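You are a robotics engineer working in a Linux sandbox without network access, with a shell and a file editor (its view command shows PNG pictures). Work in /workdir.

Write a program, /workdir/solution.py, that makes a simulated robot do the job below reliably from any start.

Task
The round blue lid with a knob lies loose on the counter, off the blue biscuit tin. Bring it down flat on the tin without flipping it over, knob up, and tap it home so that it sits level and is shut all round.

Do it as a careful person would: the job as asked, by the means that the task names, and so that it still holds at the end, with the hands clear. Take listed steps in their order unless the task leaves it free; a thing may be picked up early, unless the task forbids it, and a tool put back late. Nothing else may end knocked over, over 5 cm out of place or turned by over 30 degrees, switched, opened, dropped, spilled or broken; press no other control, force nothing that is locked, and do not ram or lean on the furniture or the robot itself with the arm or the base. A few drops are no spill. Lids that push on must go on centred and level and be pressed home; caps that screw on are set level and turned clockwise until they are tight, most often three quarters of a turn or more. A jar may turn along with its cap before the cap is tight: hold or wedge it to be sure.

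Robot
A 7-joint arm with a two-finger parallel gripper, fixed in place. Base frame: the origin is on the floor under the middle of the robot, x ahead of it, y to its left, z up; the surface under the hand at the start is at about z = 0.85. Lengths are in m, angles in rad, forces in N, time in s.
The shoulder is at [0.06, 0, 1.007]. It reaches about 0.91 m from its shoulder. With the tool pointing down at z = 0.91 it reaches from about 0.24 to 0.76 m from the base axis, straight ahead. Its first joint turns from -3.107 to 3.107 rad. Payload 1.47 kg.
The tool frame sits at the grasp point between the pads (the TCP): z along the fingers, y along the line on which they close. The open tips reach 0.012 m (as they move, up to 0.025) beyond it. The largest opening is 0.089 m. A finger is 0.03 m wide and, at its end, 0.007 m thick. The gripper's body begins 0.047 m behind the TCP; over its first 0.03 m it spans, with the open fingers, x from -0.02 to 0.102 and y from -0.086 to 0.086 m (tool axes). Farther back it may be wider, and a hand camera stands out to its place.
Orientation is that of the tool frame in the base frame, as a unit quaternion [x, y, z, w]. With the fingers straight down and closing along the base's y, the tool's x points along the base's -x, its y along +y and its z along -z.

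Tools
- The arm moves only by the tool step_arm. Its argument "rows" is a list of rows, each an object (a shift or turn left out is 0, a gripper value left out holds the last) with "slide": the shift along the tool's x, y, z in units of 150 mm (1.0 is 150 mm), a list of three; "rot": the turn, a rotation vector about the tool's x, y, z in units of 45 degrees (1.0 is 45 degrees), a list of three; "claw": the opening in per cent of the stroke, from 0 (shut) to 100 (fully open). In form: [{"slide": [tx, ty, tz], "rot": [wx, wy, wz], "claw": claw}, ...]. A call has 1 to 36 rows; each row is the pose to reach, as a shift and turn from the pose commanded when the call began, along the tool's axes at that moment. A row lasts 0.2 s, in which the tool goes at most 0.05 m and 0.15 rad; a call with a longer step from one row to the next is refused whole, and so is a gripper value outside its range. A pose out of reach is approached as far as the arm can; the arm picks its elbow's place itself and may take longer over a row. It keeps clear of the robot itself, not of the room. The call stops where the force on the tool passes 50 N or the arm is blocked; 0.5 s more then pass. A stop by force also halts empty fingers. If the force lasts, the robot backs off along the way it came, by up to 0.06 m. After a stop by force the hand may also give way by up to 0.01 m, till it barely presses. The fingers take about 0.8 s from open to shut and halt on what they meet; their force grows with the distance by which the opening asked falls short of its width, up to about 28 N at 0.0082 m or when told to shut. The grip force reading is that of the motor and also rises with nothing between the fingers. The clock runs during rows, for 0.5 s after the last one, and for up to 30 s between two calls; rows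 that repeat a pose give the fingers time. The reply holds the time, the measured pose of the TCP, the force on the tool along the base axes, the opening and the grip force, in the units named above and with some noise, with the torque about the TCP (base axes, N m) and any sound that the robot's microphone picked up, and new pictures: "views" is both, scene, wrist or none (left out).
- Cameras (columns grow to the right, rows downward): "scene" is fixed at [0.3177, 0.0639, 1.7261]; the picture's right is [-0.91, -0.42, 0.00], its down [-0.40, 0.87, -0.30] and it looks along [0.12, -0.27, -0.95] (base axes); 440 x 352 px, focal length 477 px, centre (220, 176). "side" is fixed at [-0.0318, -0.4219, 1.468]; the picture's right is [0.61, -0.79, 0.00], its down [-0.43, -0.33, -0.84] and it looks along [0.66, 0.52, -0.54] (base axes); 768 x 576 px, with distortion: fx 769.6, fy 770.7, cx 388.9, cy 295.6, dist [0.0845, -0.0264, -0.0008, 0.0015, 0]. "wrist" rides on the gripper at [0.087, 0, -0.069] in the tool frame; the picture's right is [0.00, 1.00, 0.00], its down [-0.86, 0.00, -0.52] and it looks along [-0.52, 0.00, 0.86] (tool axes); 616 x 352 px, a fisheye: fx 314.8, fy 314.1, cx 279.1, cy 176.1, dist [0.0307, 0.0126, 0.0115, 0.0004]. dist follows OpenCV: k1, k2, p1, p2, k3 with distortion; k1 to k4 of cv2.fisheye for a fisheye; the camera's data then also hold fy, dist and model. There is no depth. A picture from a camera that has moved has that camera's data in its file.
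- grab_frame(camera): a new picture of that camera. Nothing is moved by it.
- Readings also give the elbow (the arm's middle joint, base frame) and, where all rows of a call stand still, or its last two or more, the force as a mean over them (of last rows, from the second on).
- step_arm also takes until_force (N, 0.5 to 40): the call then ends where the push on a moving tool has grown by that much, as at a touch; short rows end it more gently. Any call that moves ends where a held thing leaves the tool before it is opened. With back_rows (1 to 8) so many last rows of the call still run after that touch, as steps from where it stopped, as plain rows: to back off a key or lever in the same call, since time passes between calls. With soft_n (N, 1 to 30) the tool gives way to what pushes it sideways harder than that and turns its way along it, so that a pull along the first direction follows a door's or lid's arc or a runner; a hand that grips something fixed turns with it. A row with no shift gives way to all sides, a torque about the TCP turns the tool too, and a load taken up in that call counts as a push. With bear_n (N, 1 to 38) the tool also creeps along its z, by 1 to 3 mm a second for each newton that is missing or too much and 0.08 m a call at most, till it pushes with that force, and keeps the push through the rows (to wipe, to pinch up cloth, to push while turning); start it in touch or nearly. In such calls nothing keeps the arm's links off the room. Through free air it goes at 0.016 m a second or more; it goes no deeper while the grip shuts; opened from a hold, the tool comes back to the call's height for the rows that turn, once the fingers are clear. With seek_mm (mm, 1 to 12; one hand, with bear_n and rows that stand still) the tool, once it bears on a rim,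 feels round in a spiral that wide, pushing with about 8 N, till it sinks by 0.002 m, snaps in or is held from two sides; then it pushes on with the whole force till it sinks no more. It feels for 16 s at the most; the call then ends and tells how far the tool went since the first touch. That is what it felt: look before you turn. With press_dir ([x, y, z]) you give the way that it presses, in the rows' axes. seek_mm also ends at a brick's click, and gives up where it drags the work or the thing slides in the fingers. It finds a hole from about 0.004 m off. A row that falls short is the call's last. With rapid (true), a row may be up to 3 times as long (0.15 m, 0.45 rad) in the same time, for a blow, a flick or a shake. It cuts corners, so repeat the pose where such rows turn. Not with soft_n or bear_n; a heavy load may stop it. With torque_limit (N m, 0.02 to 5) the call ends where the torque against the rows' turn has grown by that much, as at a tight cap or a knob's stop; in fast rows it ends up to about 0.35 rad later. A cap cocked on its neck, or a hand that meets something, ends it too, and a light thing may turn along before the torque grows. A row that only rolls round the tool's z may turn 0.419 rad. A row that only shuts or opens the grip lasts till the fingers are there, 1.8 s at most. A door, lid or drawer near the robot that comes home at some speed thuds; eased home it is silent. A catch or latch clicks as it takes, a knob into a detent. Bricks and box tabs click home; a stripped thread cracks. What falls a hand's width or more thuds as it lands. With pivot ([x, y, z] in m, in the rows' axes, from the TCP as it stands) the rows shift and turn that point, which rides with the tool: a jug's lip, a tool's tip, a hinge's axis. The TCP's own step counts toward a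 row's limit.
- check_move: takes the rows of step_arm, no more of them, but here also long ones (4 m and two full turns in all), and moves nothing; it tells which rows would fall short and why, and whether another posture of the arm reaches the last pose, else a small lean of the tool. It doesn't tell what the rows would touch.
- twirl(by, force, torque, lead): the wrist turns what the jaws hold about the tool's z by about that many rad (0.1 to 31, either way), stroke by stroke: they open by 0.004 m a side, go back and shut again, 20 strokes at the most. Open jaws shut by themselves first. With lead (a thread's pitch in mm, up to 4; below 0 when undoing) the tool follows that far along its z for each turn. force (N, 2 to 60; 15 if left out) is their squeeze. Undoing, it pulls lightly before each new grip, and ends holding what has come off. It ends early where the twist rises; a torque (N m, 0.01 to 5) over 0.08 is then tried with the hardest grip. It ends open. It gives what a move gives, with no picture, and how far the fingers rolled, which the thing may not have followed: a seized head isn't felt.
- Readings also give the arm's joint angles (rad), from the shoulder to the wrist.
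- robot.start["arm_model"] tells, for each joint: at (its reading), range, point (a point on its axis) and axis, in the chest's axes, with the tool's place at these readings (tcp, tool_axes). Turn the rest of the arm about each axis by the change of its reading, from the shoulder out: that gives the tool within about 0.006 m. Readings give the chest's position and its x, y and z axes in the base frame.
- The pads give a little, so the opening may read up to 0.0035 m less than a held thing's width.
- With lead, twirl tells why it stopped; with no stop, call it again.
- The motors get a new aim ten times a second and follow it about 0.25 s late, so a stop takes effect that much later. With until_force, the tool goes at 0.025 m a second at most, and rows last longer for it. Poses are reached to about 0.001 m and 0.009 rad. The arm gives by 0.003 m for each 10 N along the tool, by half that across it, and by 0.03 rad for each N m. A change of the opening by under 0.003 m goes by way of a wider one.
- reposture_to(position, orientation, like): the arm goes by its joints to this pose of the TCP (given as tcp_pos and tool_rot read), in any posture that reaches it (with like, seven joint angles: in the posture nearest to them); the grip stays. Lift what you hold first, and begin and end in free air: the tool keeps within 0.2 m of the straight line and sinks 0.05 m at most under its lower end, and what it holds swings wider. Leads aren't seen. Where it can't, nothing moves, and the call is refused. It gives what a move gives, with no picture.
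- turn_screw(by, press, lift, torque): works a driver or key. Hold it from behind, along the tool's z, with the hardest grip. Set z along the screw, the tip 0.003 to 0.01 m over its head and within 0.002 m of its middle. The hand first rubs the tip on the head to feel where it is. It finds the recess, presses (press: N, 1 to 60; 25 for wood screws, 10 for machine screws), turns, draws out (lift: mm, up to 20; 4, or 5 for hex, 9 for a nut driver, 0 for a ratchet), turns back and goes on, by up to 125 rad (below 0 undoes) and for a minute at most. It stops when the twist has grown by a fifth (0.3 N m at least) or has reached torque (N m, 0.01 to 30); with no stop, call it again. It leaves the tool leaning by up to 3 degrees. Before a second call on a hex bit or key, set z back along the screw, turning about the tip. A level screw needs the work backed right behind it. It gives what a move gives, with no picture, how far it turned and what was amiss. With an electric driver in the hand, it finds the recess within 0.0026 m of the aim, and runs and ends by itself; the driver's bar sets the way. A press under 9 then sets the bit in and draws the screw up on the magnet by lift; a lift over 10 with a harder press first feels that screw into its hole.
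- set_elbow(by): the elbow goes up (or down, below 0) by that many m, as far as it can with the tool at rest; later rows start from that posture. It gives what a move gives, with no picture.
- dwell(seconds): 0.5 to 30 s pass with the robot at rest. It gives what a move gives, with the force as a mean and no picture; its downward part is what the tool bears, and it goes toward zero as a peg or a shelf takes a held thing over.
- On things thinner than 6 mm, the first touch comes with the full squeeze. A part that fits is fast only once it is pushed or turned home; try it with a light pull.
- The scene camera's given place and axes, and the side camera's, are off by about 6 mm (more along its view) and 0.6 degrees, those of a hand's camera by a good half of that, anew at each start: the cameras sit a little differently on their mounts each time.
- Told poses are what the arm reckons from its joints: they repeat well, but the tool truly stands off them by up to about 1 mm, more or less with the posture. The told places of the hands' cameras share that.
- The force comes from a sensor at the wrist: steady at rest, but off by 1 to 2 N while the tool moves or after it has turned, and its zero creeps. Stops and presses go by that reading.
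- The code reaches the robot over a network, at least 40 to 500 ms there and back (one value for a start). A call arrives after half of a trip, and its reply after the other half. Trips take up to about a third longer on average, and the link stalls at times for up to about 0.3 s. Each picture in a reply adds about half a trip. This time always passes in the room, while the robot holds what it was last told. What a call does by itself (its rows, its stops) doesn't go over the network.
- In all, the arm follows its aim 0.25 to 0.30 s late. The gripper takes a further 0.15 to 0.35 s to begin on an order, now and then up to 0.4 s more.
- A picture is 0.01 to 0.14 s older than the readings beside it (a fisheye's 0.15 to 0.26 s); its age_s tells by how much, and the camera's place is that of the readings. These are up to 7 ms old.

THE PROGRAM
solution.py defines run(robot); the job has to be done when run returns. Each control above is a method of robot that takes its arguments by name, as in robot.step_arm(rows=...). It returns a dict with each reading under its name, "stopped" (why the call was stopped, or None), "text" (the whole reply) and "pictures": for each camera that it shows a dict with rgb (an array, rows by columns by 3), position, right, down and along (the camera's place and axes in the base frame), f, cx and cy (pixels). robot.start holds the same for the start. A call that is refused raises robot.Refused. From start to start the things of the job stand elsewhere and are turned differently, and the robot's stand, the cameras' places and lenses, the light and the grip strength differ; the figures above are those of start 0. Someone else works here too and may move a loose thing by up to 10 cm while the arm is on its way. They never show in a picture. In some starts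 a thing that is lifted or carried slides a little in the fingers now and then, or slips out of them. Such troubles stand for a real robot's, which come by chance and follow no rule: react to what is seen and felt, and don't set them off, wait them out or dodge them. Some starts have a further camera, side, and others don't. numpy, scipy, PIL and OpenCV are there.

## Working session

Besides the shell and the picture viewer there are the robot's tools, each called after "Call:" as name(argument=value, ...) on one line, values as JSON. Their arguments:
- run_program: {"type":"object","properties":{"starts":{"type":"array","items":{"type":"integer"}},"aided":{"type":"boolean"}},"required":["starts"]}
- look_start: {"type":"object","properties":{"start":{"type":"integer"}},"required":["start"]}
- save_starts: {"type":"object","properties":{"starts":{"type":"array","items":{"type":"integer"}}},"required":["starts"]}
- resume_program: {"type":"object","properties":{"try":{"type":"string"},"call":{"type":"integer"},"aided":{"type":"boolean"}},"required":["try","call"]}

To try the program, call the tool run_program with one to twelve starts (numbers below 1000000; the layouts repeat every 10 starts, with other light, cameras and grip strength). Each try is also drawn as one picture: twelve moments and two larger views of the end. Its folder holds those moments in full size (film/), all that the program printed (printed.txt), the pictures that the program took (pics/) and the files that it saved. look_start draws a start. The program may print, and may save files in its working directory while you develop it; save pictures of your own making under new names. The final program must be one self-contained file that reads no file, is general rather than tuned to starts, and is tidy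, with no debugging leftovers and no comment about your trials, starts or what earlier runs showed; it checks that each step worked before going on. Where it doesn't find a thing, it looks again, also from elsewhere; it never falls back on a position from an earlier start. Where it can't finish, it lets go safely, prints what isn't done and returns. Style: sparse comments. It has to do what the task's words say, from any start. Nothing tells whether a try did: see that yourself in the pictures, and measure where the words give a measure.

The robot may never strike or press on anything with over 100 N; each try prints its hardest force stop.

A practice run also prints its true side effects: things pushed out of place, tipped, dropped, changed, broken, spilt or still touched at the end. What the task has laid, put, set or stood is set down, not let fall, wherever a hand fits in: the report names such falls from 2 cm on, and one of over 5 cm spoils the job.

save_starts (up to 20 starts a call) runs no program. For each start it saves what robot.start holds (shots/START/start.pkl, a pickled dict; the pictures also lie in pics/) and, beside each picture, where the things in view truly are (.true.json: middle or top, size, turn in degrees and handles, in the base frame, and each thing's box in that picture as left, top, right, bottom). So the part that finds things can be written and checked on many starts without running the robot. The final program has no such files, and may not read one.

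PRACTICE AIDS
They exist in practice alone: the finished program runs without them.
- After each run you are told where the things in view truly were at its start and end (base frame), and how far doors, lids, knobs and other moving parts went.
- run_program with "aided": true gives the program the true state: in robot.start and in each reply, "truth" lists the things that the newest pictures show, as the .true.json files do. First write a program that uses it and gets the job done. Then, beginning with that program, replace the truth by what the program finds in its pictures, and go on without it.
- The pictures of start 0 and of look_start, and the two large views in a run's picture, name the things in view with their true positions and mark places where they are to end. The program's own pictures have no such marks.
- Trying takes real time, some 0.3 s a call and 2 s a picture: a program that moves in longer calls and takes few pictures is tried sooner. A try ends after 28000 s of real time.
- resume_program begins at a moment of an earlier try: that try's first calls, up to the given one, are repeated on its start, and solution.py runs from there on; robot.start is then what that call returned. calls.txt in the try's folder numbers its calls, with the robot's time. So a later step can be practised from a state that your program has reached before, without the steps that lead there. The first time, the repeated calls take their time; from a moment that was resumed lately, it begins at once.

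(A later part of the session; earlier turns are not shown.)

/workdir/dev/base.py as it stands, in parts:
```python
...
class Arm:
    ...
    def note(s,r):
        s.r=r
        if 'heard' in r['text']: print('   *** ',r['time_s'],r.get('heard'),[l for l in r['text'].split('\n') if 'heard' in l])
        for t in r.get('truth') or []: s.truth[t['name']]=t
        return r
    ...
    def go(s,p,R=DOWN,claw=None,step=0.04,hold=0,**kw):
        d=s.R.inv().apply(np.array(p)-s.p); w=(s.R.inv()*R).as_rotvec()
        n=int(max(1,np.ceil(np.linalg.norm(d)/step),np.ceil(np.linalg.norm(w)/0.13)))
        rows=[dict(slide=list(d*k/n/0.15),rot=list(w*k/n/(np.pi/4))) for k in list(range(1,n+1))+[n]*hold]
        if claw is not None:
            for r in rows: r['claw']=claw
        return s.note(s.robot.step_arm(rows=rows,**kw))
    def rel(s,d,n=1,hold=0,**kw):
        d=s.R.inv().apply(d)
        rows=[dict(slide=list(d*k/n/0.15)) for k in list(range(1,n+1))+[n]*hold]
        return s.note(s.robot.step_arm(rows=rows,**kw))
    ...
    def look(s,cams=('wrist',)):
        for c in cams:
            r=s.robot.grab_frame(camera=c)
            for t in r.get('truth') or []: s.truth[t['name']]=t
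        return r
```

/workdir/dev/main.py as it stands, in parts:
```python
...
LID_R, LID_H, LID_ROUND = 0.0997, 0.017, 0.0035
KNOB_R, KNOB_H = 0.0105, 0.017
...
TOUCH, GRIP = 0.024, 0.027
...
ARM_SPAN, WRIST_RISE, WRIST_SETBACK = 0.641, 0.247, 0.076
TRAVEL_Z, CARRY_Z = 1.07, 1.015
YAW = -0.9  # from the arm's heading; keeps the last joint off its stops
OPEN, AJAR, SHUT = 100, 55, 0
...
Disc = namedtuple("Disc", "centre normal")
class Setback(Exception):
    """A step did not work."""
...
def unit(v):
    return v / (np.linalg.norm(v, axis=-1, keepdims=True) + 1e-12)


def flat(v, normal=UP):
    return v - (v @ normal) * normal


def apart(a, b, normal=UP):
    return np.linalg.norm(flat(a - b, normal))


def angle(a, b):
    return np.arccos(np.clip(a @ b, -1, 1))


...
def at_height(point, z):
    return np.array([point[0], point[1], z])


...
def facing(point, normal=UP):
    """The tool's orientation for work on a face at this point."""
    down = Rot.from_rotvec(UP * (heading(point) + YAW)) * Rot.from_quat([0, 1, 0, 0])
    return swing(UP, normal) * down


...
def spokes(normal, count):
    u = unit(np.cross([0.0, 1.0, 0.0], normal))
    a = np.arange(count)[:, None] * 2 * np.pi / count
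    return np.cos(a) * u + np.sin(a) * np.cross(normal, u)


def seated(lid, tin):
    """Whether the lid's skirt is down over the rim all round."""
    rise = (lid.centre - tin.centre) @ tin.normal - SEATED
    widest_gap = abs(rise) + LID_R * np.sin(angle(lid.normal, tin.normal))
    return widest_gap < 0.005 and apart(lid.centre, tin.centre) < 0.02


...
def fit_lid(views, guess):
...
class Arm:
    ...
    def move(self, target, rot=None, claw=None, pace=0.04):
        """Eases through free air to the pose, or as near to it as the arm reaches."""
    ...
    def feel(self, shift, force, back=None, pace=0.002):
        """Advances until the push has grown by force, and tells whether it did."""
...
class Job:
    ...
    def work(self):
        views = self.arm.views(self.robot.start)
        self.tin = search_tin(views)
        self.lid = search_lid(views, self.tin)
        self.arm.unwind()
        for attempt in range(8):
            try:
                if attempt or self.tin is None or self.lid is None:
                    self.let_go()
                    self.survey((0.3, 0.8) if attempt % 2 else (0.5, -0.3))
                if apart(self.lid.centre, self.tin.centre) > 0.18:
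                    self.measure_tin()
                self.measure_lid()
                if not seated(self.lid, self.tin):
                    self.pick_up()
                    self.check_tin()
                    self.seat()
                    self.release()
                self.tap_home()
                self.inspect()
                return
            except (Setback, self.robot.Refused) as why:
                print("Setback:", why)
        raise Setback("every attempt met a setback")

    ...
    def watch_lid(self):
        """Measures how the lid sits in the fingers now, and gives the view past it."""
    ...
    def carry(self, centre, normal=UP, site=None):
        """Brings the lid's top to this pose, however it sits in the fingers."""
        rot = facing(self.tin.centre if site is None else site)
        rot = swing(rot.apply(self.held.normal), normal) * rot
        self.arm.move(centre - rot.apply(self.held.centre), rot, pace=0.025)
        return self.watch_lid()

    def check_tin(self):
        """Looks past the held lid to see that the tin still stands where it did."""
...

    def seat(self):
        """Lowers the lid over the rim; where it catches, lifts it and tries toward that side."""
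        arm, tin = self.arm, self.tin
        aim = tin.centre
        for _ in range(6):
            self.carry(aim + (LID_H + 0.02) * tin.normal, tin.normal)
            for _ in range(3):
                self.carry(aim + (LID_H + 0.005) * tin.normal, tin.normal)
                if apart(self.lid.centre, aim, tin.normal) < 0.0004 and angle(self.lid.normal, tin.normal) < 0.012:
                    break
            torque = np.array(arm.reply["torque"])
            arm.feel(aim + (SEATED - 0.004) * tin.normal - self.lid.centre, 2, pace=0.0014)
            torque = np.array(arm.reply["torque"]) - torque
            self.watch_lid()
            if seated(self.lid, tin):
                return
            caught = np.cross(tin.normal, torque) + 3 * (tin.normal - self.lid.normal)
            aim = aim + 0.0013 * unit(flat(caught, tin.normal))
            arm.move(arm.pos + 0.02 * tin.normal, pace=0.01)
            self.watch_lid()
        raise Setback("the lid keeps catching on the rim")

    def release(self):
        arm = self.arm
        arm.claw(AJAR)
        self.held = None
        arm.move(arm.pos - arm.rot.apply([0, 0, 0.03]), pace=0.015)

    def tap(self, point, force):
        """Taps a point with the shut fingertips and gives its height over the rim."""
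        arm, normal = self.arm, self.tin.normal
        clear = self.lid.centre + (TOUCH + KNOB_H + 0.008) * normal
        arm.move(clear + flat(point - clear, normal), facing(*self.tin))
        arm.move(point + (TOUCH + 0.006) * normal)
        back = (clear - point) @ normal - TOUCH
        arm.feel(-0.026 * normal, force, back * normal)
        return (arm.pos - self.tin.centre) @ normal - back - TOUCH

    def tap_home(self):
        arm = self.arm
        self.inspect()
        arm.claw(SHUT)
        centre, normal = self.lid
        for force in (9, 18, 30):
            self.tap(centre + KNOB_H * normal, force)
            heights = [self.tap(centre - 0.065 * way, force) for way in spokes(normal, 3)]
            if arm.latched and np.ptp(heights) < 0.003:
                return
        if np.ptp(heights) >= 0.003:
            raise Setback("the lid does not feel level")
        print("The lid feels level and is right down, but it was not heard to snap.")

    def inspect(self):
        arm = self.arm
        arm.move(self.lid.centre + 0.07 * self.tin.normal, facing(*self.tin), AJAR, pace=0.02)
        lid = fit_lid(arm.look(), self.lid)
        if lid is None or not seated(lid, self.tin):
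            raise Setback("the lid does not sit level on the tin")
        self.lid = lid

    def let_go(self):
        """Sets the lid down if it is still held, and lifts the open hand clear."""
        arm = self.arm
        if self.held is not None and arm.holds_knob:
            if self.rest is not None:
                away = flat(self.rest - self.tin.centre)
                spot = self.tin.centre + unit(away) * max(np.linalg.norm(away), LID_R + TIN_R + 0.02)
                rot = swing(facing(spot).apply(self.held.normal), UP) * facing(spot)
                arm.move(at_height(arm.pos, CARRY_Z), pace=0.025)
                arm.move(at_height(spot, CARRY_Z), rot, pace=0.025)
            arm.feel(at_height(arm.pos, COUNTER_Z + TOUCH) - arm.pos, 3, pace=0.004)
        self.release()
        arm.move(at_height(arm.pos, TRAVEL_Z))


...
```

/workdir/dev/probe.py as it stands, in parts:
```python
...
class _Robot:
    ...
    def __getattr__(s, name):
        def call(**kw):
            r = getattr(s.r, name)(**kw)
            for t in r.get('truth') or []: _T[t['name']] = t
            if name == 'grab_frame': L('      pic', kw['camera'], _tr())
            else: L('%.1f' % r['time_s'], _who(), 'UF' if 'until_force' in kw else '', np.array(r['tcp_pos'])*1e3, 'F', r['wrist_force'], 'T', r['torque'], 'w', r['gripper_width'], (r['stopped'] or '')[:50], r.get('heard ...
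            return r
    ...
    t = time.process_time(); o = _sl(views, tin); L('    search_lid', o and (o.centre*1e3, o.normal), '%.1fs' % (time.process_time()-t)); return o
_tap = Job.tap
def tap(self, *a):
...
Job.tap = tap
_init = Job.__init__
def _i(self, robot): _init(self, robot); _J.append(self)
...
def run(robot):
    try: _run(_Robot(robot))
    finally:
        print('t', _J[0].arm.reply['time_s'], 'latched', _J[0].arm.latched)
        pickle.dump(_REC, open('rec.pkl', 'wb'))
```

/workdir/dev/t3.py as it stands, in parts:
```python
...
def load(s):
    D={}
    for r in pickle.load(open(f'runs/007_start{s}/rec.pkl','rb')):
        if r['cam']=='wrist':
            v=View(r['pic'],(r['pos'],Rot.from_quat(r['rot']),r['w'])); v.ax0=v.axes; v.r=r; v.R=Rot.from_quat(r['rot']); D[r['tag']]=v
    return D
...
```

```bash
cd /workdir; sed -n '28,105p' runs/010_start9/log.txt | cut -c1-175 | sed 's/ T \[[^]]*\]//'
```

```text
    fit#5 pick_up/watch_lid lid 1 [ 595.18 -339.49  870.42] [-0.24 -0.25] sup 0.47 0.99
33.5 pick_up  [ 592.8 -340.  1002. ] F [-0.1, -0.4, 0.9] w 0.0 stopped in row 8: the held thing left the tool; th   
35.0 let_go/release  [ 592.7 -339.8 1000.4] F [-0.1, -0.1, -0.2] w 0.0488    
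36.5 let_go/release  [ 592.9 -339.7 1030.1] F [-0.1, 0.0, -0.1] w 0.0488    
37.8 let_go  [ 592.6 -340.2 1069.9] F [-0.1, -0.1, -0.1] w 0.0488    
42.5 survey  [ 346.8   89.1 1090.6] F [0.3, 0.6, 0.1] w 0.0888    
      pic wrist bis[671 -29 894] t1 lid[ 593 -339  868] t0
44.8 survey  [ 268.4  215.1 1091. ] F [0.4, 1.0, -0.1] w 0.0888    
      pic scene bis[671 -29 894] t1 lid[ 593 -339  868] t0
      pic wrist bis[671 -29 894] t1 lid[ 593 -339  868] t0
      pic side bis[671 -29 894] t1 lid[ 593 -339  868] t0
    scan survey lid_score 4 2.00 [ 590. -340.  867.]
    search_lid (array([ 590., -340.,  867.]), array([0., 0., 1.])) 0.3s
    scan survey tin_score 4 1.40 [670. -30. 935.]
50.5 measure_tin  [ 610.4  -48.9 1053.6] F [0.2, 0.3, 0.1] w 0.0888    
      pic wrist bis[671 -29 894] t1 lid[ 593 -339  868] t0
    fit#6 measure_tin rim 1 [670.35 -29.34 936.16] [-0.15  0.03] sup 0.89 1.00
52.5 measure_tin  [ 674.3   -0.5 1055.8] F [0.0, 0.5, -0.2] w 0.0888    
      pic wrist bis[671 -29 894] t1 lid[ 593 -339  868] t0
54.4 measure_tin  [670.7 -29.1 972.4] F [0.1, 0.3, 0.1] w 0.0888    
      pic wrist bis[671 -29 894] t1 lid[ 593 -339  868] t0
    fit#7 measure_tin rim 3 [670.78 -29.67 936.2 ] [-0.92  0.12] sup 0.67 0.99
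56.3 measure_tin  [ 670.5  -29.4 1035.5] F [-0.2, 0.5, -0.1] w 0.0888    
59.6 measure_lid  [ 568.7 -322.3 1016.5] F [-0.2, 0.2, 0.0] w 0.0888    
      pic wrist bis[671 -29 894] t1 lid[ 593 -339  868] t0
    fit#8 measure_lid lid 1 [ 593.8  -339.25  868.85] [-0.92 -0.25] sup 1.00 0.99
61.6 measure_lid  [ 592.8 -339.3  939.4] F [-0.1, 0.0, 0.0] w 0.0488    
      pic wrist bis[671 -29 894] t1 lid[ 593 -339  868] t0
    fit#9 measure_lid lid 2 [ 593.58 -339.24  868.65] [-0.73 -0.12] sup 0.67 0.99
63.2 pick_up  [ 593.3 -339.6  917.4] F [-0.2, 0.1, 0.0] w 0.0488    
67.0 pick_up UF [ 593.1 -338.8  892. ] F [-0.3, 0.0, 0.8] w 0.0488 stopped in row 16: the force on the tool changed b   [-0.571, 0.614, 0.003, 1.403, 0.0
68.1 pick_up  [ 593.2 -339.3  895.5] F [0.0, -0.2, 0.0] w 0.0488    
      pic wrist bis[671 -29 894] t1 lid[ 593 -339  868] t0
    fit#10 pick_up lid 1 [ 593.47 -339.51  868.12] [-0.76 -0.42] sup 0.49 1.02
70.0 pick_up  [ 593.1 -339.3  895.3] F [-0.2, -0.2, 0.2] w 0.0208    
      pic wrist bis[671 -29 894] t1 lid[ 594 -339  868] t0
    fit#11 pick_up/watch_lid lid 1 [ 593.83 -339.18  868.25] [-0.84  0.07] sup 0.48 0.99
73.0 pick_up  [ 593.2 -339.7 1015. ] F [0.0, -0.2, 0.0] w 0.0 stopped in row 9: the held thing left the tool; th   
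74.7 let_go/release  [ 593.1 -339.8 1015.1] F [-0.3, 0.0, 0.2] w 0.0488    
76.4 let_go/release  [ 593.  -339.9 1044.9] F [0.2, -0.2, -0.1] w 0.0488    
77.5 let_go  [ 592.6 -340.1 1070.4] F [0.1, -0.2, 0.2] w 0.0488    
82.6 survey  [ 323.1  144.1 1089.7] F [0.3, 0.5, 0.1] w 0.0888    
      pic wrist bis[671 -29 894] t1 lid[ 579 -339  868] t0
85.5 survey  [ 346.4  -89.4 1089. ] F [0.1, -0.1, 0.3] w 0.0888    
      pic scene bis[671 -29 894] t1 lid[ 579 -339  868] t0
      pic wrist bis[671 -29 894] t1 lid[ 579 -339  868] t0
      pic side bis[671 -29 894] t1 lid[ 579 -339  868] t0
    scan survey lid_score 4 2.08 [ 580. -340.  867.]
    search_lid (array([ 580., -340.,  867.]), array([0., 0., 1.])) 0.3s
    scan survey tin_score 4 1.91 [670. -30. 935.]
90.0 measure_tin  [ 610.3  -48.3 1055.6] F [0.0, 0.1, -0.3] w 0.0888    
      pic wrist bis[671 -29 894] t1 lid[ 579 -339  868] t0
    fit#12 measure_tin rim 1 [670.44 -29.79 936.66] [-0.17  0.05] sup 0.89 1.00
91.8 measure_tin  [ 675.    -1.7 1055.9] F [0.1, 0.4, -0.4] w 0.0888    
      pic wrist bis[671 -29 894] t1 lid[ 579 -339  868] t0
93.8 measure_tin  [670.7 -30.1 973.1] F [0.3, 0.2, -0.1] w 0.0888    
      pic wrist bis[671 -29 894] t1 lid[ 579 -339  868] t0
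    fit#13 measure_tin rim 3 [669.49 -29.71 935.43] [-0.75 -0.05] sup 0.66 1.00
95.6 measure_tin  [ 670.6  -30.3 1034.8] F [0.2, 0.1, 0.1] w 0.0888    
98.9 measure_lid  [ 557.7 -322.3 1016.2] F [-0.1, -0.2, -0.1] w 0.0888    
      pic wrist bis[671 -29 894] t1 lid[ 579 -339  868] t0
    fit#14 measure_lid lid 1 [ 578.64 -338.08  867.68] [-0.9  -0.48] sup 1.00 0.99
101.0 measure_lid  [ 577.6 -338.3  937.5] F [-0.1, -0.3, 0.1] w 0.0488    
      pic wrist bis[671 -29 894] t1 lid[ 579 -339  868] t0
    fit#15 measure_lid lid 2 [ 578.61 -338.18  867.28] [-0.87 -0.19] sup 0.67 0.99
102.5 pick_up  [ 577.4 -338.3  915.9] F [0.0, 0.0, -0.2] w 0.0488    
106.2 pick_up UF [ 578.8 -338.3  892.1] F [0.0, -0.1, 1.3] w 0.0488 stopped in row 15: the force on the tool changed b   [-0.658, 0.572, 0.099, 1.473, -
107.3 pick_up  [ 578.6 -338.2  894.8] F [-0.1, -0.2, 0.1] w 0.0488    
      pic wrist bis[671 -29 894] t1 lid[ 580 -341  868] t0
    fit#16 pick_up lid 1 [ 579.51 -340.69  867.56] [-0.75 -0.24] sup 0.48 0.99
109.7 pick_up  [ 578.6 -338.3  895.1] F [-0.1, 0.0, 0.2] w 0.0212    
      pic wrist bis[671 -29 894] t1 lid[ 579 -341  868] t0
    fit#17 pick_up/watch_lid lid 1 [ 578.72 -340.6   867.29] [-0.6  -0.25] sup 0.46 0.94
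112.5 pick_up  [ 578.1 -337.9 1016.2] F [-0.3, 0.0, -1.3] w 0.0212    
      pic wrist bis[671 -29 894] t1 lid[ 578 -341  988] t2
    fit#18 pick_up/watch_lid lid 1 [ 578.5  -340.    988.74] [1.41 0.06] sup 0.49 0.99
116.7 check_tin/carry  [ 606.   -96.5 1015.2] F [0.1, 0.2, -1.1] w 0.0212    
      pic wrist bis[671 -29 894] t1 lid[609 -99 987] t0
```

```bash
cd /workdir; sed -n '/check_tin rim/,$p' runs/010_start15/log.txt | cut -c1-215 | head -48
```

```text
    fit#9 check_tin rim 2 [638.08  13.9  935.54] [-0.39  0.09] sup 0.15 1.00
38.0 seat/carry  [638.4  12.  998.9] F [-0.6, 0.1, -1.6] T [-0.03, -0.06, 0.02] w 0.0204    
      pic wrist bis[640  12 893] t0 lid[640  11 972] t0
    fit#10 seat/carry/watch_lid lid 1 [637.53  12.68 972.07] [-0.44  0.14] sup 0.46 0.92
39.5 seat/carry  [637.5  13.5 985.3] F [-0.6, 0.2, -1.5] T [-0.05, -0.07, 0.01] w 0.0204    
      pic wrist bis[640  12 893] t0 lid[639  13 958] t0
    fit#11 seat/carry/watch_lid lid 1 [636.82  14.05 958.28] [-0.44  0.1 ] sup 0.46 0.92
41.1 seat/carry  [638.   12.4 984.5] F [-0.6, 0.1, -1.4] T [-0.02, -0.07, 0.0] w 0.0204    
      pic wrist bis[640  12 893] t0 lid[639  12 957] t0
    fit#12 seat/carry/watch_lid lid 1 [637.32  13.08 957.4 ] [-0.44  0.09] sup 0.46 0.92
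42.6 seat/carry  [639.   13.1 984. ] F [-0.5, 0.2, -1.6] T [-0.05, -0.05, 0.01] w 0.0204    
      pic wrist bis[640  12 893] t0 lid[640  12 957] t0
    fit#13 seat/carry/watch_lid lid 1 [638.25  13.74 957.01] [-0.43  0.12] sup 0.46 0.92
46.7 seat UF [638.1  13.2 967.3] F [-0.2, -0.3, 0.1] T [0.05, -0.04, 0.0] w 0.0204 stopped in row 15: the force on the tool changed b   [0.141, 0.368, -0.141, 1.564, 0.049, 1.21, -2.272]
      pic wrist bis[640  12 893] t0 lid[639  13 940] t0
    fit#14 seat/watch_lid lid 1 [637.52  13.98 939.92] [-0.39 -0.03] sup 0.46 0.92
48.6 release  [638.1  13.2 967.3] F [0.1, 0.1, -0.2] T [0.0, 0.01, 0.0] w 0.0484  snap  
50.3 release  [637.6  13.3 996.9] F [0.0, 0.0, -0.2] T [0.01, 0.0, 0.0] w 0.0484    
51.5 tap_home/inspect  [ 636.9   14.5 1010.6] F [0.2, -0.2, 0.1] T [0.05, 0.03, -0.01] w 0.0484    
      pic wrist bis[640  12 893] t0 lid[639  12 940] t0
    fit#15 tap_home/inspect lid 1 [637.64  13.84 939.91] [-0.53 -0.02] sup 0.62 0.93
53.4 tap_home  [ 637.    14.4 1010.4] F [0.0, 0.0, 0.1] T [0.02, 0.0, -0.01] w 0.0    
54.6 tap_home/tap/tap  [637.6  13.3 988.5] F [0.1, -0.3, -0.1] T [0.06, 0.03, 0.0] w 0.0    
55.7 tap_home/tap/tap  [637.1  14.  987.1] F [0.0, -0.2, 0.1] T [0.05, -0.01, 0.0] w 0.0    
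58.3 tap_home/tap/tap UF [637.1  14.  988.3] F [0.3, 0.0, 0.1] T [-0.01, 0.05, -0.01] w 0.0    [0.127, 0.351, -0.129, 1.529, 0.054, 1.257, -2.274]
    height 20.8 ['a touch in row 6; it went on from row 14']
59.8 tap_home/tap/tap  [572.8  13.7 989.3] F [0.2, 0.0, -0.2] T [0.0, 0.02, -0.01] w 0.0    
61.0 tap_home/tap/tap  [571.7  14.1 968.8] F [0.2, -0.1, 0.0] T [0.02, 0.04, 0.0] w 0.0    
63.8 tap_home/tap/tap UF [571.5  14.3 988.5] F [-0.3, 0.1, -0.2] T [0.0, -0.05, 0.0] w 0.0    [0.143, 0.12, -0.119, 1.836, 0.009, 1.178, -2.241]
    height 4.3 ['a touch in row 7; it went on from row 14']
65.7 tap_home/tap/tap  [670.4 -41.7 989.8] F [0.0, -0.1, -0.1] T [0.01, 0.0, 0.0] w 0.0    
66.9 tap_home/tap/tap  [670.1 -42.5 970.2] F [-0.1, 0.0, 0.1] T [0.0, -0.02, 0.0] w 0.0    
70.0 tap_home/tap/tap UF [670.2 -43.1 990.8] F [-0.3, 0.1, 0.6] T [-0.01, -0.03, 0.0] w 0.0    [0.024, 0.487, -0.129, 1.325, 0.056, 1.326, -2.375]
    height 5.9 ['a touch in row 8; it went on from row 14']
72.0 tap_home/tap/tap  [670.6  70.5 989.1] F [0.0, -0.1, -0.1] T [0.01, -0.01, 0.0] w 0.0    
73.2 tap_home/tap/tap  [669.5  70.4 969.9] F [-0.1, 0.3, -0.3] T [-0.04, -0.02, 0.0] w 0.0    
76.2 tap_home/tap/tap UF [668.8  69.3 987.3] F [0.2, -0.2, -0.5] T [0.02, 0.02, 0.01] w 0.0    [0.155, 0.496, -0.059, 1.314, 0.031, 1.332, -2.168]
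    height 2.8 ['a touch in row 8; it went on from row 14']
77.8 tap_home/tap/tap  [638.1  13.8 990.4] F [-0.1, -0.1, -0.2] T [0.0, -0.02, -0.01] w 0.0    
78.9 tap_home/tap/tap  [637.   14.7 987.1] F [0.0, -0.3, 0.0] T [0.05, 0.0, 0.01] w 0.0    
82.1 tap_home/tap/tap UF [636.5  14.5 987.9] F [-0.3, 0.5, -0.3] T [-0.09, -0.03, -0.01] w 0.0    [0.086, 0.344, -0.075, 1.541, 0.03, 1.244, -2.255]
    height 20.4 ['a touch in row 9; it went on from row 14']
83.7 tap_home/tap/tap  [572.6  13.4 988.8] F [0.2, -0.1, -0.2] T [0.01, 0.03, -0.01] w 0.0    
84.8 tap_home/tap/tap  [572.5  13.8 969.4] F [-0.1, 0.4, 0.1] T [-0.05, -0.01, 0.0] w 0.0    
88.4 tap_home/tap/tap UF [572.1  14.4 987.8] F [-0.3, -0.3, -0.1] T [0.05, -0.03, 0.01] w 0.0    [0.091, 0.126, -0.063, 1.833, 0.0, 1.18, -2.241]
    height 3.5 ['a touch in row 11; it went on from row 14']
90.5 tap_home/tap/tap  [670.3 -42.9 988.7] F [-0.2, -0.2, 0.0] T [0.04, -0.04, 0.0] w 0.0    
91.7 tap_home/tap/tap  [669.7 -42.  969.5] F [0.1, -0.2, 0.0] T [0.04, 0.01, 0.0] w 0.0    
```

View /workdir/runs/010_start9/film.png

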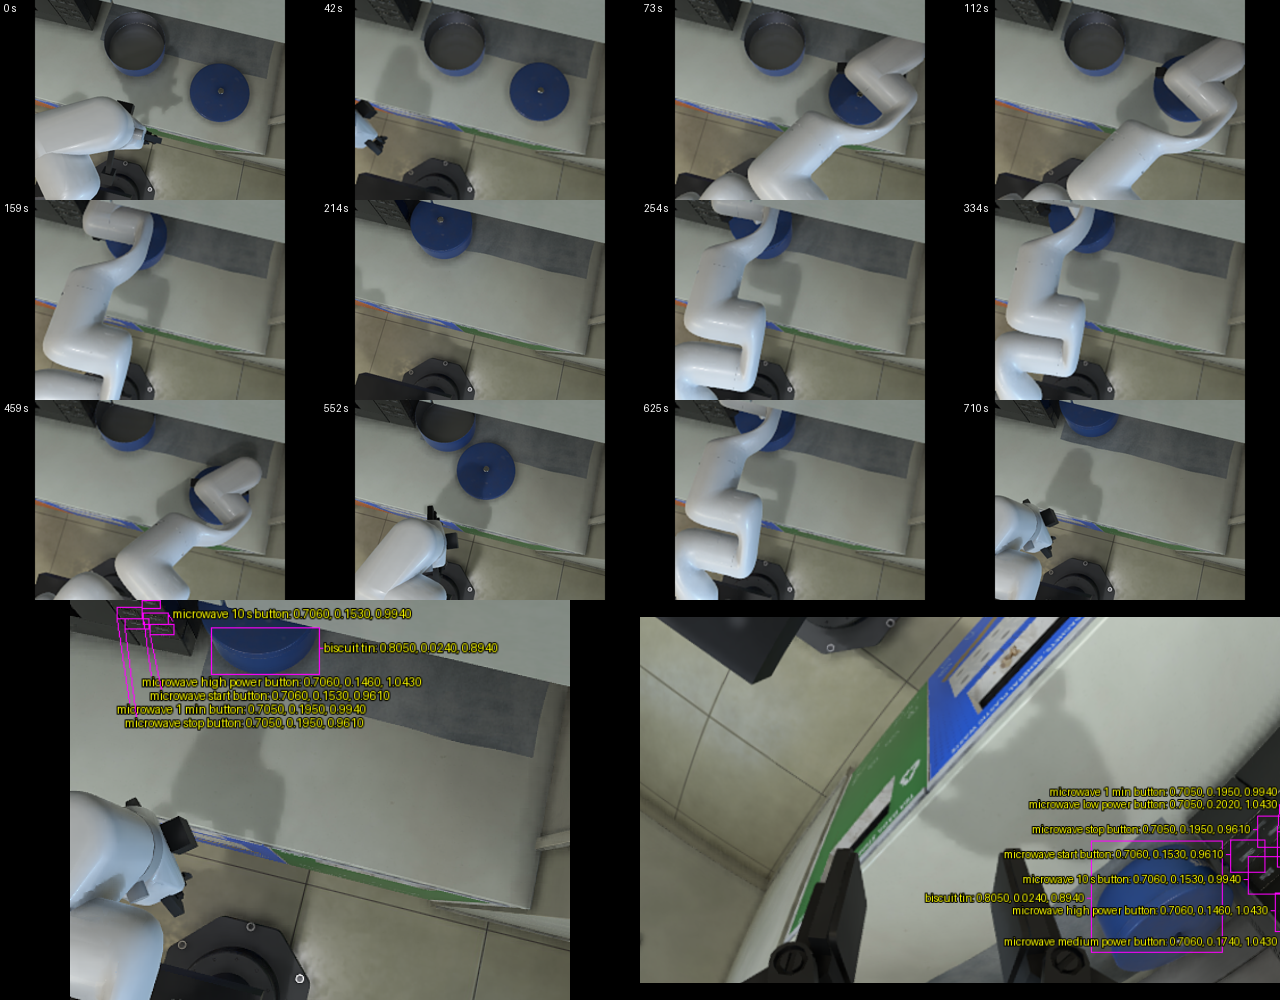

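```bash
cd /workdir; awk '$1+0>128 && $1+0<200 {p=1} $1+0>=200{p=0} p' runs/010_start9/log.txt | grep -E 'UF|height|stopped|pic' | cut -c1-190 | sed 's/tap_home\/tap\///; s/\[[^]]*\]$//'; python - <<'E'
import json
for s in (9,3,1):
  for c in ('side','scene','wrist'):
    for t in json.load(open(f'shots/{s}/pics/000_{c}.true.json'))['things']:
        if 'door' in t['name'] or t['name']=='microwave': print(s,t)
E
```

```text
129.4 seat UF [667.1 -26.9 968.9] F [0.2, -0.2, 0.4] T [0.04, -0.03, 0.0] w 0.0212 stopped in row 16: the force on the tool changed b   
      pic wrist bis[671 -29 894] t1 lid[670 -29 940] t1
      pic wrist bis[671 -29 894] t1 lid[670 -29 940] t1
141.1 tap UF [669.9 -29.9 989.1] F [-0.1, 0.1, 0.1] T [-0.01, 0.0, -0.01] w 0.0    
    height 20.9 
146.6 tap UF [603.3 -28.7 988.5] F [0.1, 0.2, -0.5] T [-0.05, 0.01, 0.01] w 0.0    
    height 4.1 
151.9 tap UF [702.7 -85.3 967. ] F [0.1, -0.2, -0.1] T [0.02, 0.0, 0.01] w 0.0 stopped in row 8: the force on the tool passed its   [-0.314, 0.654, 0.286, 1.148, -0.164, 1.344, 
    height -18.9 
157.2 tap UF [702.8  25.2 966.4] F [0.7, -0.1, 1.0] T [-0.02, 0.06, -0.02] w 0.0 stopped in row 9: the force on the tool passed its   [-0.162, 0.62, 0.312, 1.211, -0.192, 1.309,
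    height -19.0 
163.4 tap UF [669.8 -28.7 969.8] F [-0.1, -0.2, 0.0] T [0.03, -0.02, 0.0] w 0.0    
    height 1.6 
169.8 tap UF [604.6 -29.2 986.4] F [0.2, -0.3, 0.2] T [0.05, 0.02, -0.01] w 0.0    
    height 2.0 
175.0 tap UF [703.4 -85.4 966.8] F [0.7, -0.1, 0.6] T [0.01, 0.08, 0.0] w 0.0 stopped in row 8: the force on the tool passed its   [-0.305, 0.663, 0.278, 1.133, -0.164, 1.354, -
    height -19.1 
178.8 tap UF [705.5  28.5 989.2] F [-0.5, -0.1, 1.0] T [-0.03, 0.05, -0.01] w 0.0 stopped in row 1: the force on the tool passed its   [-0.147, 0.62, 0.307, 1.148, -0.188, 1.358
    height 3.8 
185.1 tap UF [670.  -29.1 976.8] F [-2.0, -0.1, 10.3] T [0.11, 0.13, 0.03] w 0.0    
    height 8.6 
192.0 tap UF [604.6 -29.1 969.8] F [0.0, -0.1, -0.1] T [0.01, -0.01, 0.01] w 0.0    
    height -14.6 
199.4 tap UF [701.3 -84.7 969.5] F [-0.3, 0.1, -0.2] T [-0.01, -0.03, 0.01] w 0.0  snap  
    height -16.4 
```

View /workdir/shots/9/pics/000_side.png

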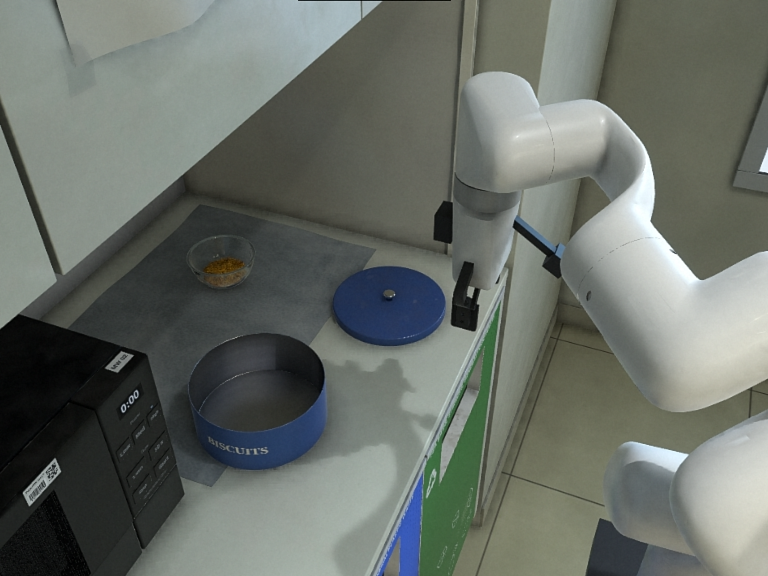

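```bash
cd /workdir; awk '$2>129 && $2<140' runs/010_start9/calls.txt; cat > dev/e6.py <<'E'
def run(robot):
    a=Arm(robot); R=a.R
    def tin():
        a.look(); t=a.truth['biscuit tin']; l=a.truth['lid']; print('   tin',t['centre'],t['foot_top_z'],t['tilt'],'lid',l['centre'],l['foot_top_z']); return np.array(l['centre'])
    c=tin()
    for off,z in (([.0325,-.056,0],.0275),([0,0,0],.044)):
        a.go(c+off+[0,0,.05],R,claw=0); a.go(c+off+[0,0,z],R,hold=1)
        for k in range(14):
            r=a.rel([0,0,-.0008]); print(r['tcp_pos'],r['wrist_force'],(r['stopped'] or '')[:70])
            if r['wrist_force'][2]>16 or r['stopped']: break
        tin(); a.go(c+off+[0,0,.05],R); c=tin()
    for uf,pace in ((3,.002),(6,.001),(9,.001),(9,.002)):
        off=[.0325,-.056,0]; a.go(c+off+[0,0,.05],R); a.go(c+off+[0,0,.03],R)
        n=int(.016/pace); rows=[dict(slide=[0,0,pace*k/.15]) for k in range(1,n+1)]+[dict(slide=[0,0,(pace*n-.02)/.15])]
        r=a.note(robot.step_arm(rows=rows,until_force=uf,back_rows=1)); print(uf,pace,r['tcp_pos'],[l[:90] for l in r['text'].split('\n') if 'row' in l]); c=tin()
E
cat dev/base.py dev/e6.py > solution.py
```

```text
88 129.4 s step_arm
89 129.5 s grab_frame
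90 131.2 s step_arm
91 132.7 s step_arm
92 133.8 s step_arm
93 134.0 s grab_frame
94 135.8 s step_arm
95 136.9 s step_arm
96 138.0 s step_arm
```

Call:
resume_program(try="010_start9", call=94, aided=true)

```text
start 9: the program ran to its end; ended at 192 s after 55 calls; force stops 0; side effects: none; picture: runs/011_start9/film.png
truly, at the start (base frame, m): biscuit tin middle [0.671, -0.029, 0.894], turned -171.0 degrees; lid middle [0.59, -0.34, 0.867], turned -90.0 degrees; microwave high power button middle [0.695, 0.153, 1.043], slid to -0.0 (shut 0.0, open 0.001); microwave 10 s button middle [0.695, 0.16, 0.994], slid to -0.0 (shut 0.0, open 0.001); microwave medium power button middle [0.695, 0.181, 1.043], slid to -0.0 (shut 0.0, open 0.001); microwave start button middle [0.695, 0.16, 0.961], slid to -0.0 (shut 0.0, open 0.001)
truly, at the end (base frame, m): biscuit tin middle [0.673, -0.029, 0.894], turned -170.0 degrees; lid middle [0.672, -0.028, 0.94], turned -75.0 degrees; counter mat middle [0.876, -0.194, 0.851], its own corners [[0.675, 0.107, 0.851], [0.677, -0.489, 0.851], [1.079, -0.492, 0.851], [1.077, 0.104, 0.851]], 100% lying open; microwave high power button middle [0.695, 0.153, 1.043], slid to -0.0 (shut 0.0, open 0.001); microwave 10 s button middle [0.695, 0.16, 0.994], slid to -0.0 (shut 0.0, open 0.001); microwave start button middle [0.695, 0.16, 0.961], slid to -0.0 (shut 0.0, open 0.001); microwave medium power button middle [0.695, 0.181, 1.043], slid to -0.0 (shut 0.0, open 0.001); microwave 1 min button middle [0.695, 0.202, 0.994], slid to -0.0 (shut 0.0, open 0.001); microwave stop button middle [0.695, 0.202, 0.961], slid to -0.0 (shut 0.0, open 0.001); microwave low power button middle [0.695, 0.209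, 1.043], slid to -0.0 (shut 0.0, open 0.001); glass rice bowl middle [0.9, -0.298, 0.879], turned -91.0 degrees
truly, parts that move: microwave high power button slides from 0 (shut) to 1 (open) mm: -0 at the start, -0 to -0 on the way, -0 at the end; microwave 10 s button slides from 0 (shut) to 1 (open) mm: -0 at the start, -0 to -0 on the way, -0 at the end; microwave medium power button slides from 0 (shut) to 1 (open) mm: -0 at the start, -0 to -0 on the way, -0 at the end; microwave start button slides from 0 (shut) to 1 (open) mm: -0 at the start, -0 to -0 on the way, -0 at the end; microwave low power button slides from 0 (shut) to 1 (open) mm: -0 at the start, -0 to -0 on the way, -0 at the end; microwave 1 min button slides from 0 (shut) to 1 (open) mm: -0 at the start, -0 to -0 on the way, -0 at the end; microwave stop button slides from 0 (shut) to 1 (open) mm: -0 at the start, -0 to -0 on the way, -0 at the end; microwave door turns from 0 (shut) to 100 (open) degrees: 0 at the start, 0 to 0 on the way, 0 at the end
   tin [0.671, -0.029, 0.894] [0.85, 0.938] 1 lid [0.67, -0.029, 0.94] [0.922, 0.959]
[0.7031, -0.0851, 0.9664] [0.0, 0.0, 0.1] 
[0.703, -0.0851, 0.9663] [0.2, -0.3, 0.3] 
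[0.7033, -0.0851, 0.9659] [0.2, -0.1, 4.7] 
[0.7032, -0.085, 0.9657] [-0.4, -0.1, 6.0] 
[0.7029, -0.0852, 0.9656] [-0.3, 0.1, 7.1] 
[0.7033, -0.0852, 0.9657] [-0.9, 0.0, 7.1] 
[0.7034, -0.0854, 0.9655] [-1.3, 0.2, 8.0] 
[0.7032, -0.0855, 0.9654] [-1.2, 0.1, 9.3] 
[0.7032, -0.0855, 0.9655] [-1.2, 0.2, 9.3] 
[0.7037, -0.0858, 0.9655] [-2.0, 0.1, 11.0] 
[0.7036, -0.0859, 0.9654] [-1.6, 0.3, 11.8] 
[0.7036, -0.0857, 0.9654] [-1.4, -0.4, 12.9] 
[0.7035, -0.0857, 0.9655] [-1.5, -0.2, 13.0] 
[0.7038, -0.0859, 0.9654] [-1.5, 0.3, 13.9] 
   tin [0.671, -0.029, 0.894] [0.85, 0.938] 1 lid [0.671, -0.03, 0.94] [0.922, 0.959]
   tin [0.671, -0.029, 0.894] [0.85, 0.938] 1 lid [0.67, -0.029, 0.94] [0.922, 0.959]
[0.6699, -0.029, 0.983] [-0.4, 0.0, 0.0] 
[0.6698, -0.0289, 0.9819] [-0.1, -0.1, -0.1] 
[0.6698, -0.0289, 0.982] [0.0, -0.1, 0.2] 
[0.6699, -0.0289, 0.9816] [0.5, -0.1, 1.2] 
[0.6701, -0.0288, 0.9814] [0.5, -0.1, 2.2] 
[0.6701, -0.0289, 0.9815] [-0.2, -0.2, 4.3] 
[0.6701, -0.0289, 0.9815] [-1.0, 0.0, 5.5] 
[0.6702, -0.0289, 0.9814] [-1.3, -0.5, 6.7] 
[0.6704, -0.0289, 0.9813] [-1.7, -0.2, 7.8] 
[0.6703, -0.0289, 0.9814] [-1.9, -0.3, 8.1] 
[0.6702, -0.0288, 0.9815] [-1.1, -0.6, 9.0] 
[0.6705, -0.0289, 0.9813] [-2.4, -0.3, 10.3] 
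[0.6702, -0.0287, 0.9815] [-1.4, -0.8, 11.1] 
[0.6707, -0.0289, 0.9811] [-2.8, -0.4, 12.6] 
   tin [0.672, -0.029, 0.894] [0.85, 0.937] 1 lid [0.671, -0.029, 0.94] [0.922, 0.958]
   tin [0.671, -0.029, 0.894] [0.85, 0.938] 1 lid [0.67, -0.029, 0.941] [0.922, 0.959]
3 0.002 [0.702, -0.0851, 0.9859] ['a touch in row 6; it went on from row 9']
   tin [0.671, -0.029, 0.894] [0.85, 0.938] 1 lid [0.671, -0.029, 0.941] [0.923, 0.959]
6 0.001 [0.7033, -0.0845, 0.9859] ['a touch in row 10; it went on from row 17']
   tin [0.672, -0.029, 0.894] [0.85, 0.938] 1 lid [0.671, -0.029, 0.94] [0.922, 0.959]
9 0.001 [0.703, -0.0844, 0.986] ['a touch in row 11; it went on from row 17']
   tin [0.674, -0.029, 0.894] [0.851, 0.937] 0 lid [0.673, -0.028, 0.941] [0.923, 0.958]
9 0.002 [0.7057, -0.084, 0.9862] ['a touch in row 6; it went on from row 9']
   tin [0.673, -0.029, 0.894] [0.85, 0.938] 1 lid [0.672, -0.028, 0.94] [0.922, 0.959]
```

```bash
cd /workdir; cat > dev/ed.py <<'E'
class Ed:
    def __init__(s,f): s.f=f; s.s=open(f).read()
    def rep(s,a,b):
        assert s.s.count(a)==1,(s.s.count(a),a); s.s=s.s.replace(a,b); s.save()
    def between(s,a,b,new):
        i=s.s.index(a); j=s.s.index(b,i); s.s=s.s[:i]+new+s.s[j:]; s.save()
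    def save(s): open(s.f,'w').write(s.s)
E
python - <<'E'
import sys; sys.path.insert(0,'dev')
from ed import Ed
e=Ed('dev/main.py')
e.rep("YAW = -0.9 ","YAW = -0.55 ")
e.rep("    return widest_gap < 0.005 and apart(lid.centre, tin.centre) < 0.02\n","    return widest_gap < 0.005 and apart(lid.centre, tin.centre) < 0.12\n")
e.rep("                    self.check_tin()\n","")
e.between("    def seat(self):","    def release",'''    def seat(self):
        """Lowers the lid over the rim; where it catches, lifts it and tries toward that side."""
        arm, tin = self.arm, None
        for _ in range(5):
            self.check_tin()
            if tin is not self.tin:
                tin, aim = self.tin, self.tin.centre
            self.carry(aim + (LID_H + 0.02) * tin.normal, tin.normal)
            for _ in range(3):
                self.carry(aim + (LID_H + 0.005) * tin.normal, tin.normal)
                if apart(self.lid.centre, aim, tin.normal) < 0.0006 and angle(self.lid.normal, tin.normal) < 0.015:
                    break
            unloaded = np.array(arm.reply["torque"])
            for force in (2, 3):
                touched = arm.feel(aim - self.lid.centre, force, pace=0.0014)
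                torque = np.array(arm.reply["torque"]) - unloaded
                self.watch_lid()
                if touched and seated(self.lid, tin):
                    return
                caught = flat(np.cross(tin.normal, torque) + 3 * (tin.normal - self.lid.normal))
                if np.linalg.norm(caught) > 0.15:
                    aim = aim + 0.0013 * unit(caught)
                    break
            arm.move(arm.pos + 0.03 * tin.normal, pace=0.01)
            self.watch_lid()
        raise Setback("the lid keeps catching on the rim")

''')
e.between("    def tap(self","    def let_go",'''    def tap(self, point, force):
        """Taps a point of the lid with the shut fingertips, from straight above."""
        arm, normal = self.arm, self.tin.normal
        clear = self.lid.centre + (TOUCH + KNOB_H + 0.01) * normal
        above = clear + flat(point - clear, normal)
        arm.move(above, facing(*self.tin))
        gap = (above - point) @ normal - TOUCH
        arm.feel(-(gap + 0.006 + GIVE * force) * normal, force, back=gap * normal)
        arm.move(above)

    def tap_home(self):
        arm = self.arm
        self.inspect()
        for force in (6, 10, 16, 25):
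            self.tap(self.lid.centre + KNOB_H * self.lid.normal, force)
            self.inspect()
            if arm.latched:
                break
        else:
            print("The lid is right down, but it was not heard to snap.")
        for way in spokes(self.lid.normal, 3):
            self.tap(self.lid.centre - LID_R / 2 * way, 3)
        self.inspect()

    def inspect(self):
        arm = self.arm
        arm.move(self.lid.centre + 0.07 * self.tin.normal, facing(*self.tin), SHUT, pace=0.02)
        lid = fit_lid(arm.look(), self.lid)
        if lid is None or not seated(lid, self.tin):
            raise Setback("the lid does not sit level on the tin")
        self.lid = lid
        self.tin = Disc(at_height(lid.centre, self.tin.centre[2]), self.tin.normal)

''')
e.rep("                self.tap_home()\n                self.inspect()\n","                self.tap_home()\n")
e.rep("TRAVEL_Z, CARRY_Z = 1.07, 1.015\n","GIVE = 0.0008  # m that the arm gives way for each N, at most\nTRAVEL_Z, CARRY_Z = 1.07, 1.015\n")
e=Ed('dev/probe.py')
e.between("_tap = Job.tap","_init = Job","")
e.rep("(r['stopped'] or '')[:50]","(r['stopped'] or ''.join(l for l in r['text'].split('\\n') if 'a touch' in l))[:70]")
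e.rep("print('t', ","import os; print(os.getcwd()[-20:], 't', ")
E
cat dev/main.py dev/probe.py > solution.py
cat > dev/sum.py <<'E'
import sys,re,glob,pickle,numpy as np
np.set_printoptions(suppress=True,precision=1,linewidth=200)
for d in sorted(glob.glob(f'runs/{sys.argv[1]}_start*'),key=lambda d:int(d.split('start')[1])):
    R=pickle.load(open(d+'/rec.pkl','rb')); L=open(d+'/log.txt').read().split('\n')
    pk=[(r['out'][0][0]-r['tin'][0])[:2]*1e3 for r in R if r['who'].endswith('check_tin')]
    se=[np.r_[(r['out'][0][0]-r['tin'][0])*1e3,np.degrees(np.arccos(min(1,r['out'][0][1]@r['tin'][1])))] for r in R if r['who']=='seat/watch_lid']
    I=[r for r in R if r['who'].endswith('inspect')]
    ins=[np.r_[(r['out'][0][0]-I[0]['tin'][0])*1e3,np.degrees(np.arccos(min(1,r['out'][0][1]@r['tin'][1])))] for r in I[-1:]]
    snd=[l.split()[1].split('/')[-1]+':'+w for l in L for w in ('snap','pop','thud') if re.search(r'\b'+w+r'\b',l)]
    print(d.split('_')[1],'peek',*pk,'seat',*se,'end',*ins,'taps',sum('tap UF' in l for l in L),*snd,'minsup %.2f'%min(r['out'][1] for r in R if r['kind'][0]=='l'),'REACH'*any('REACH' in l for l in L))
E
```

```text
(no output)
```

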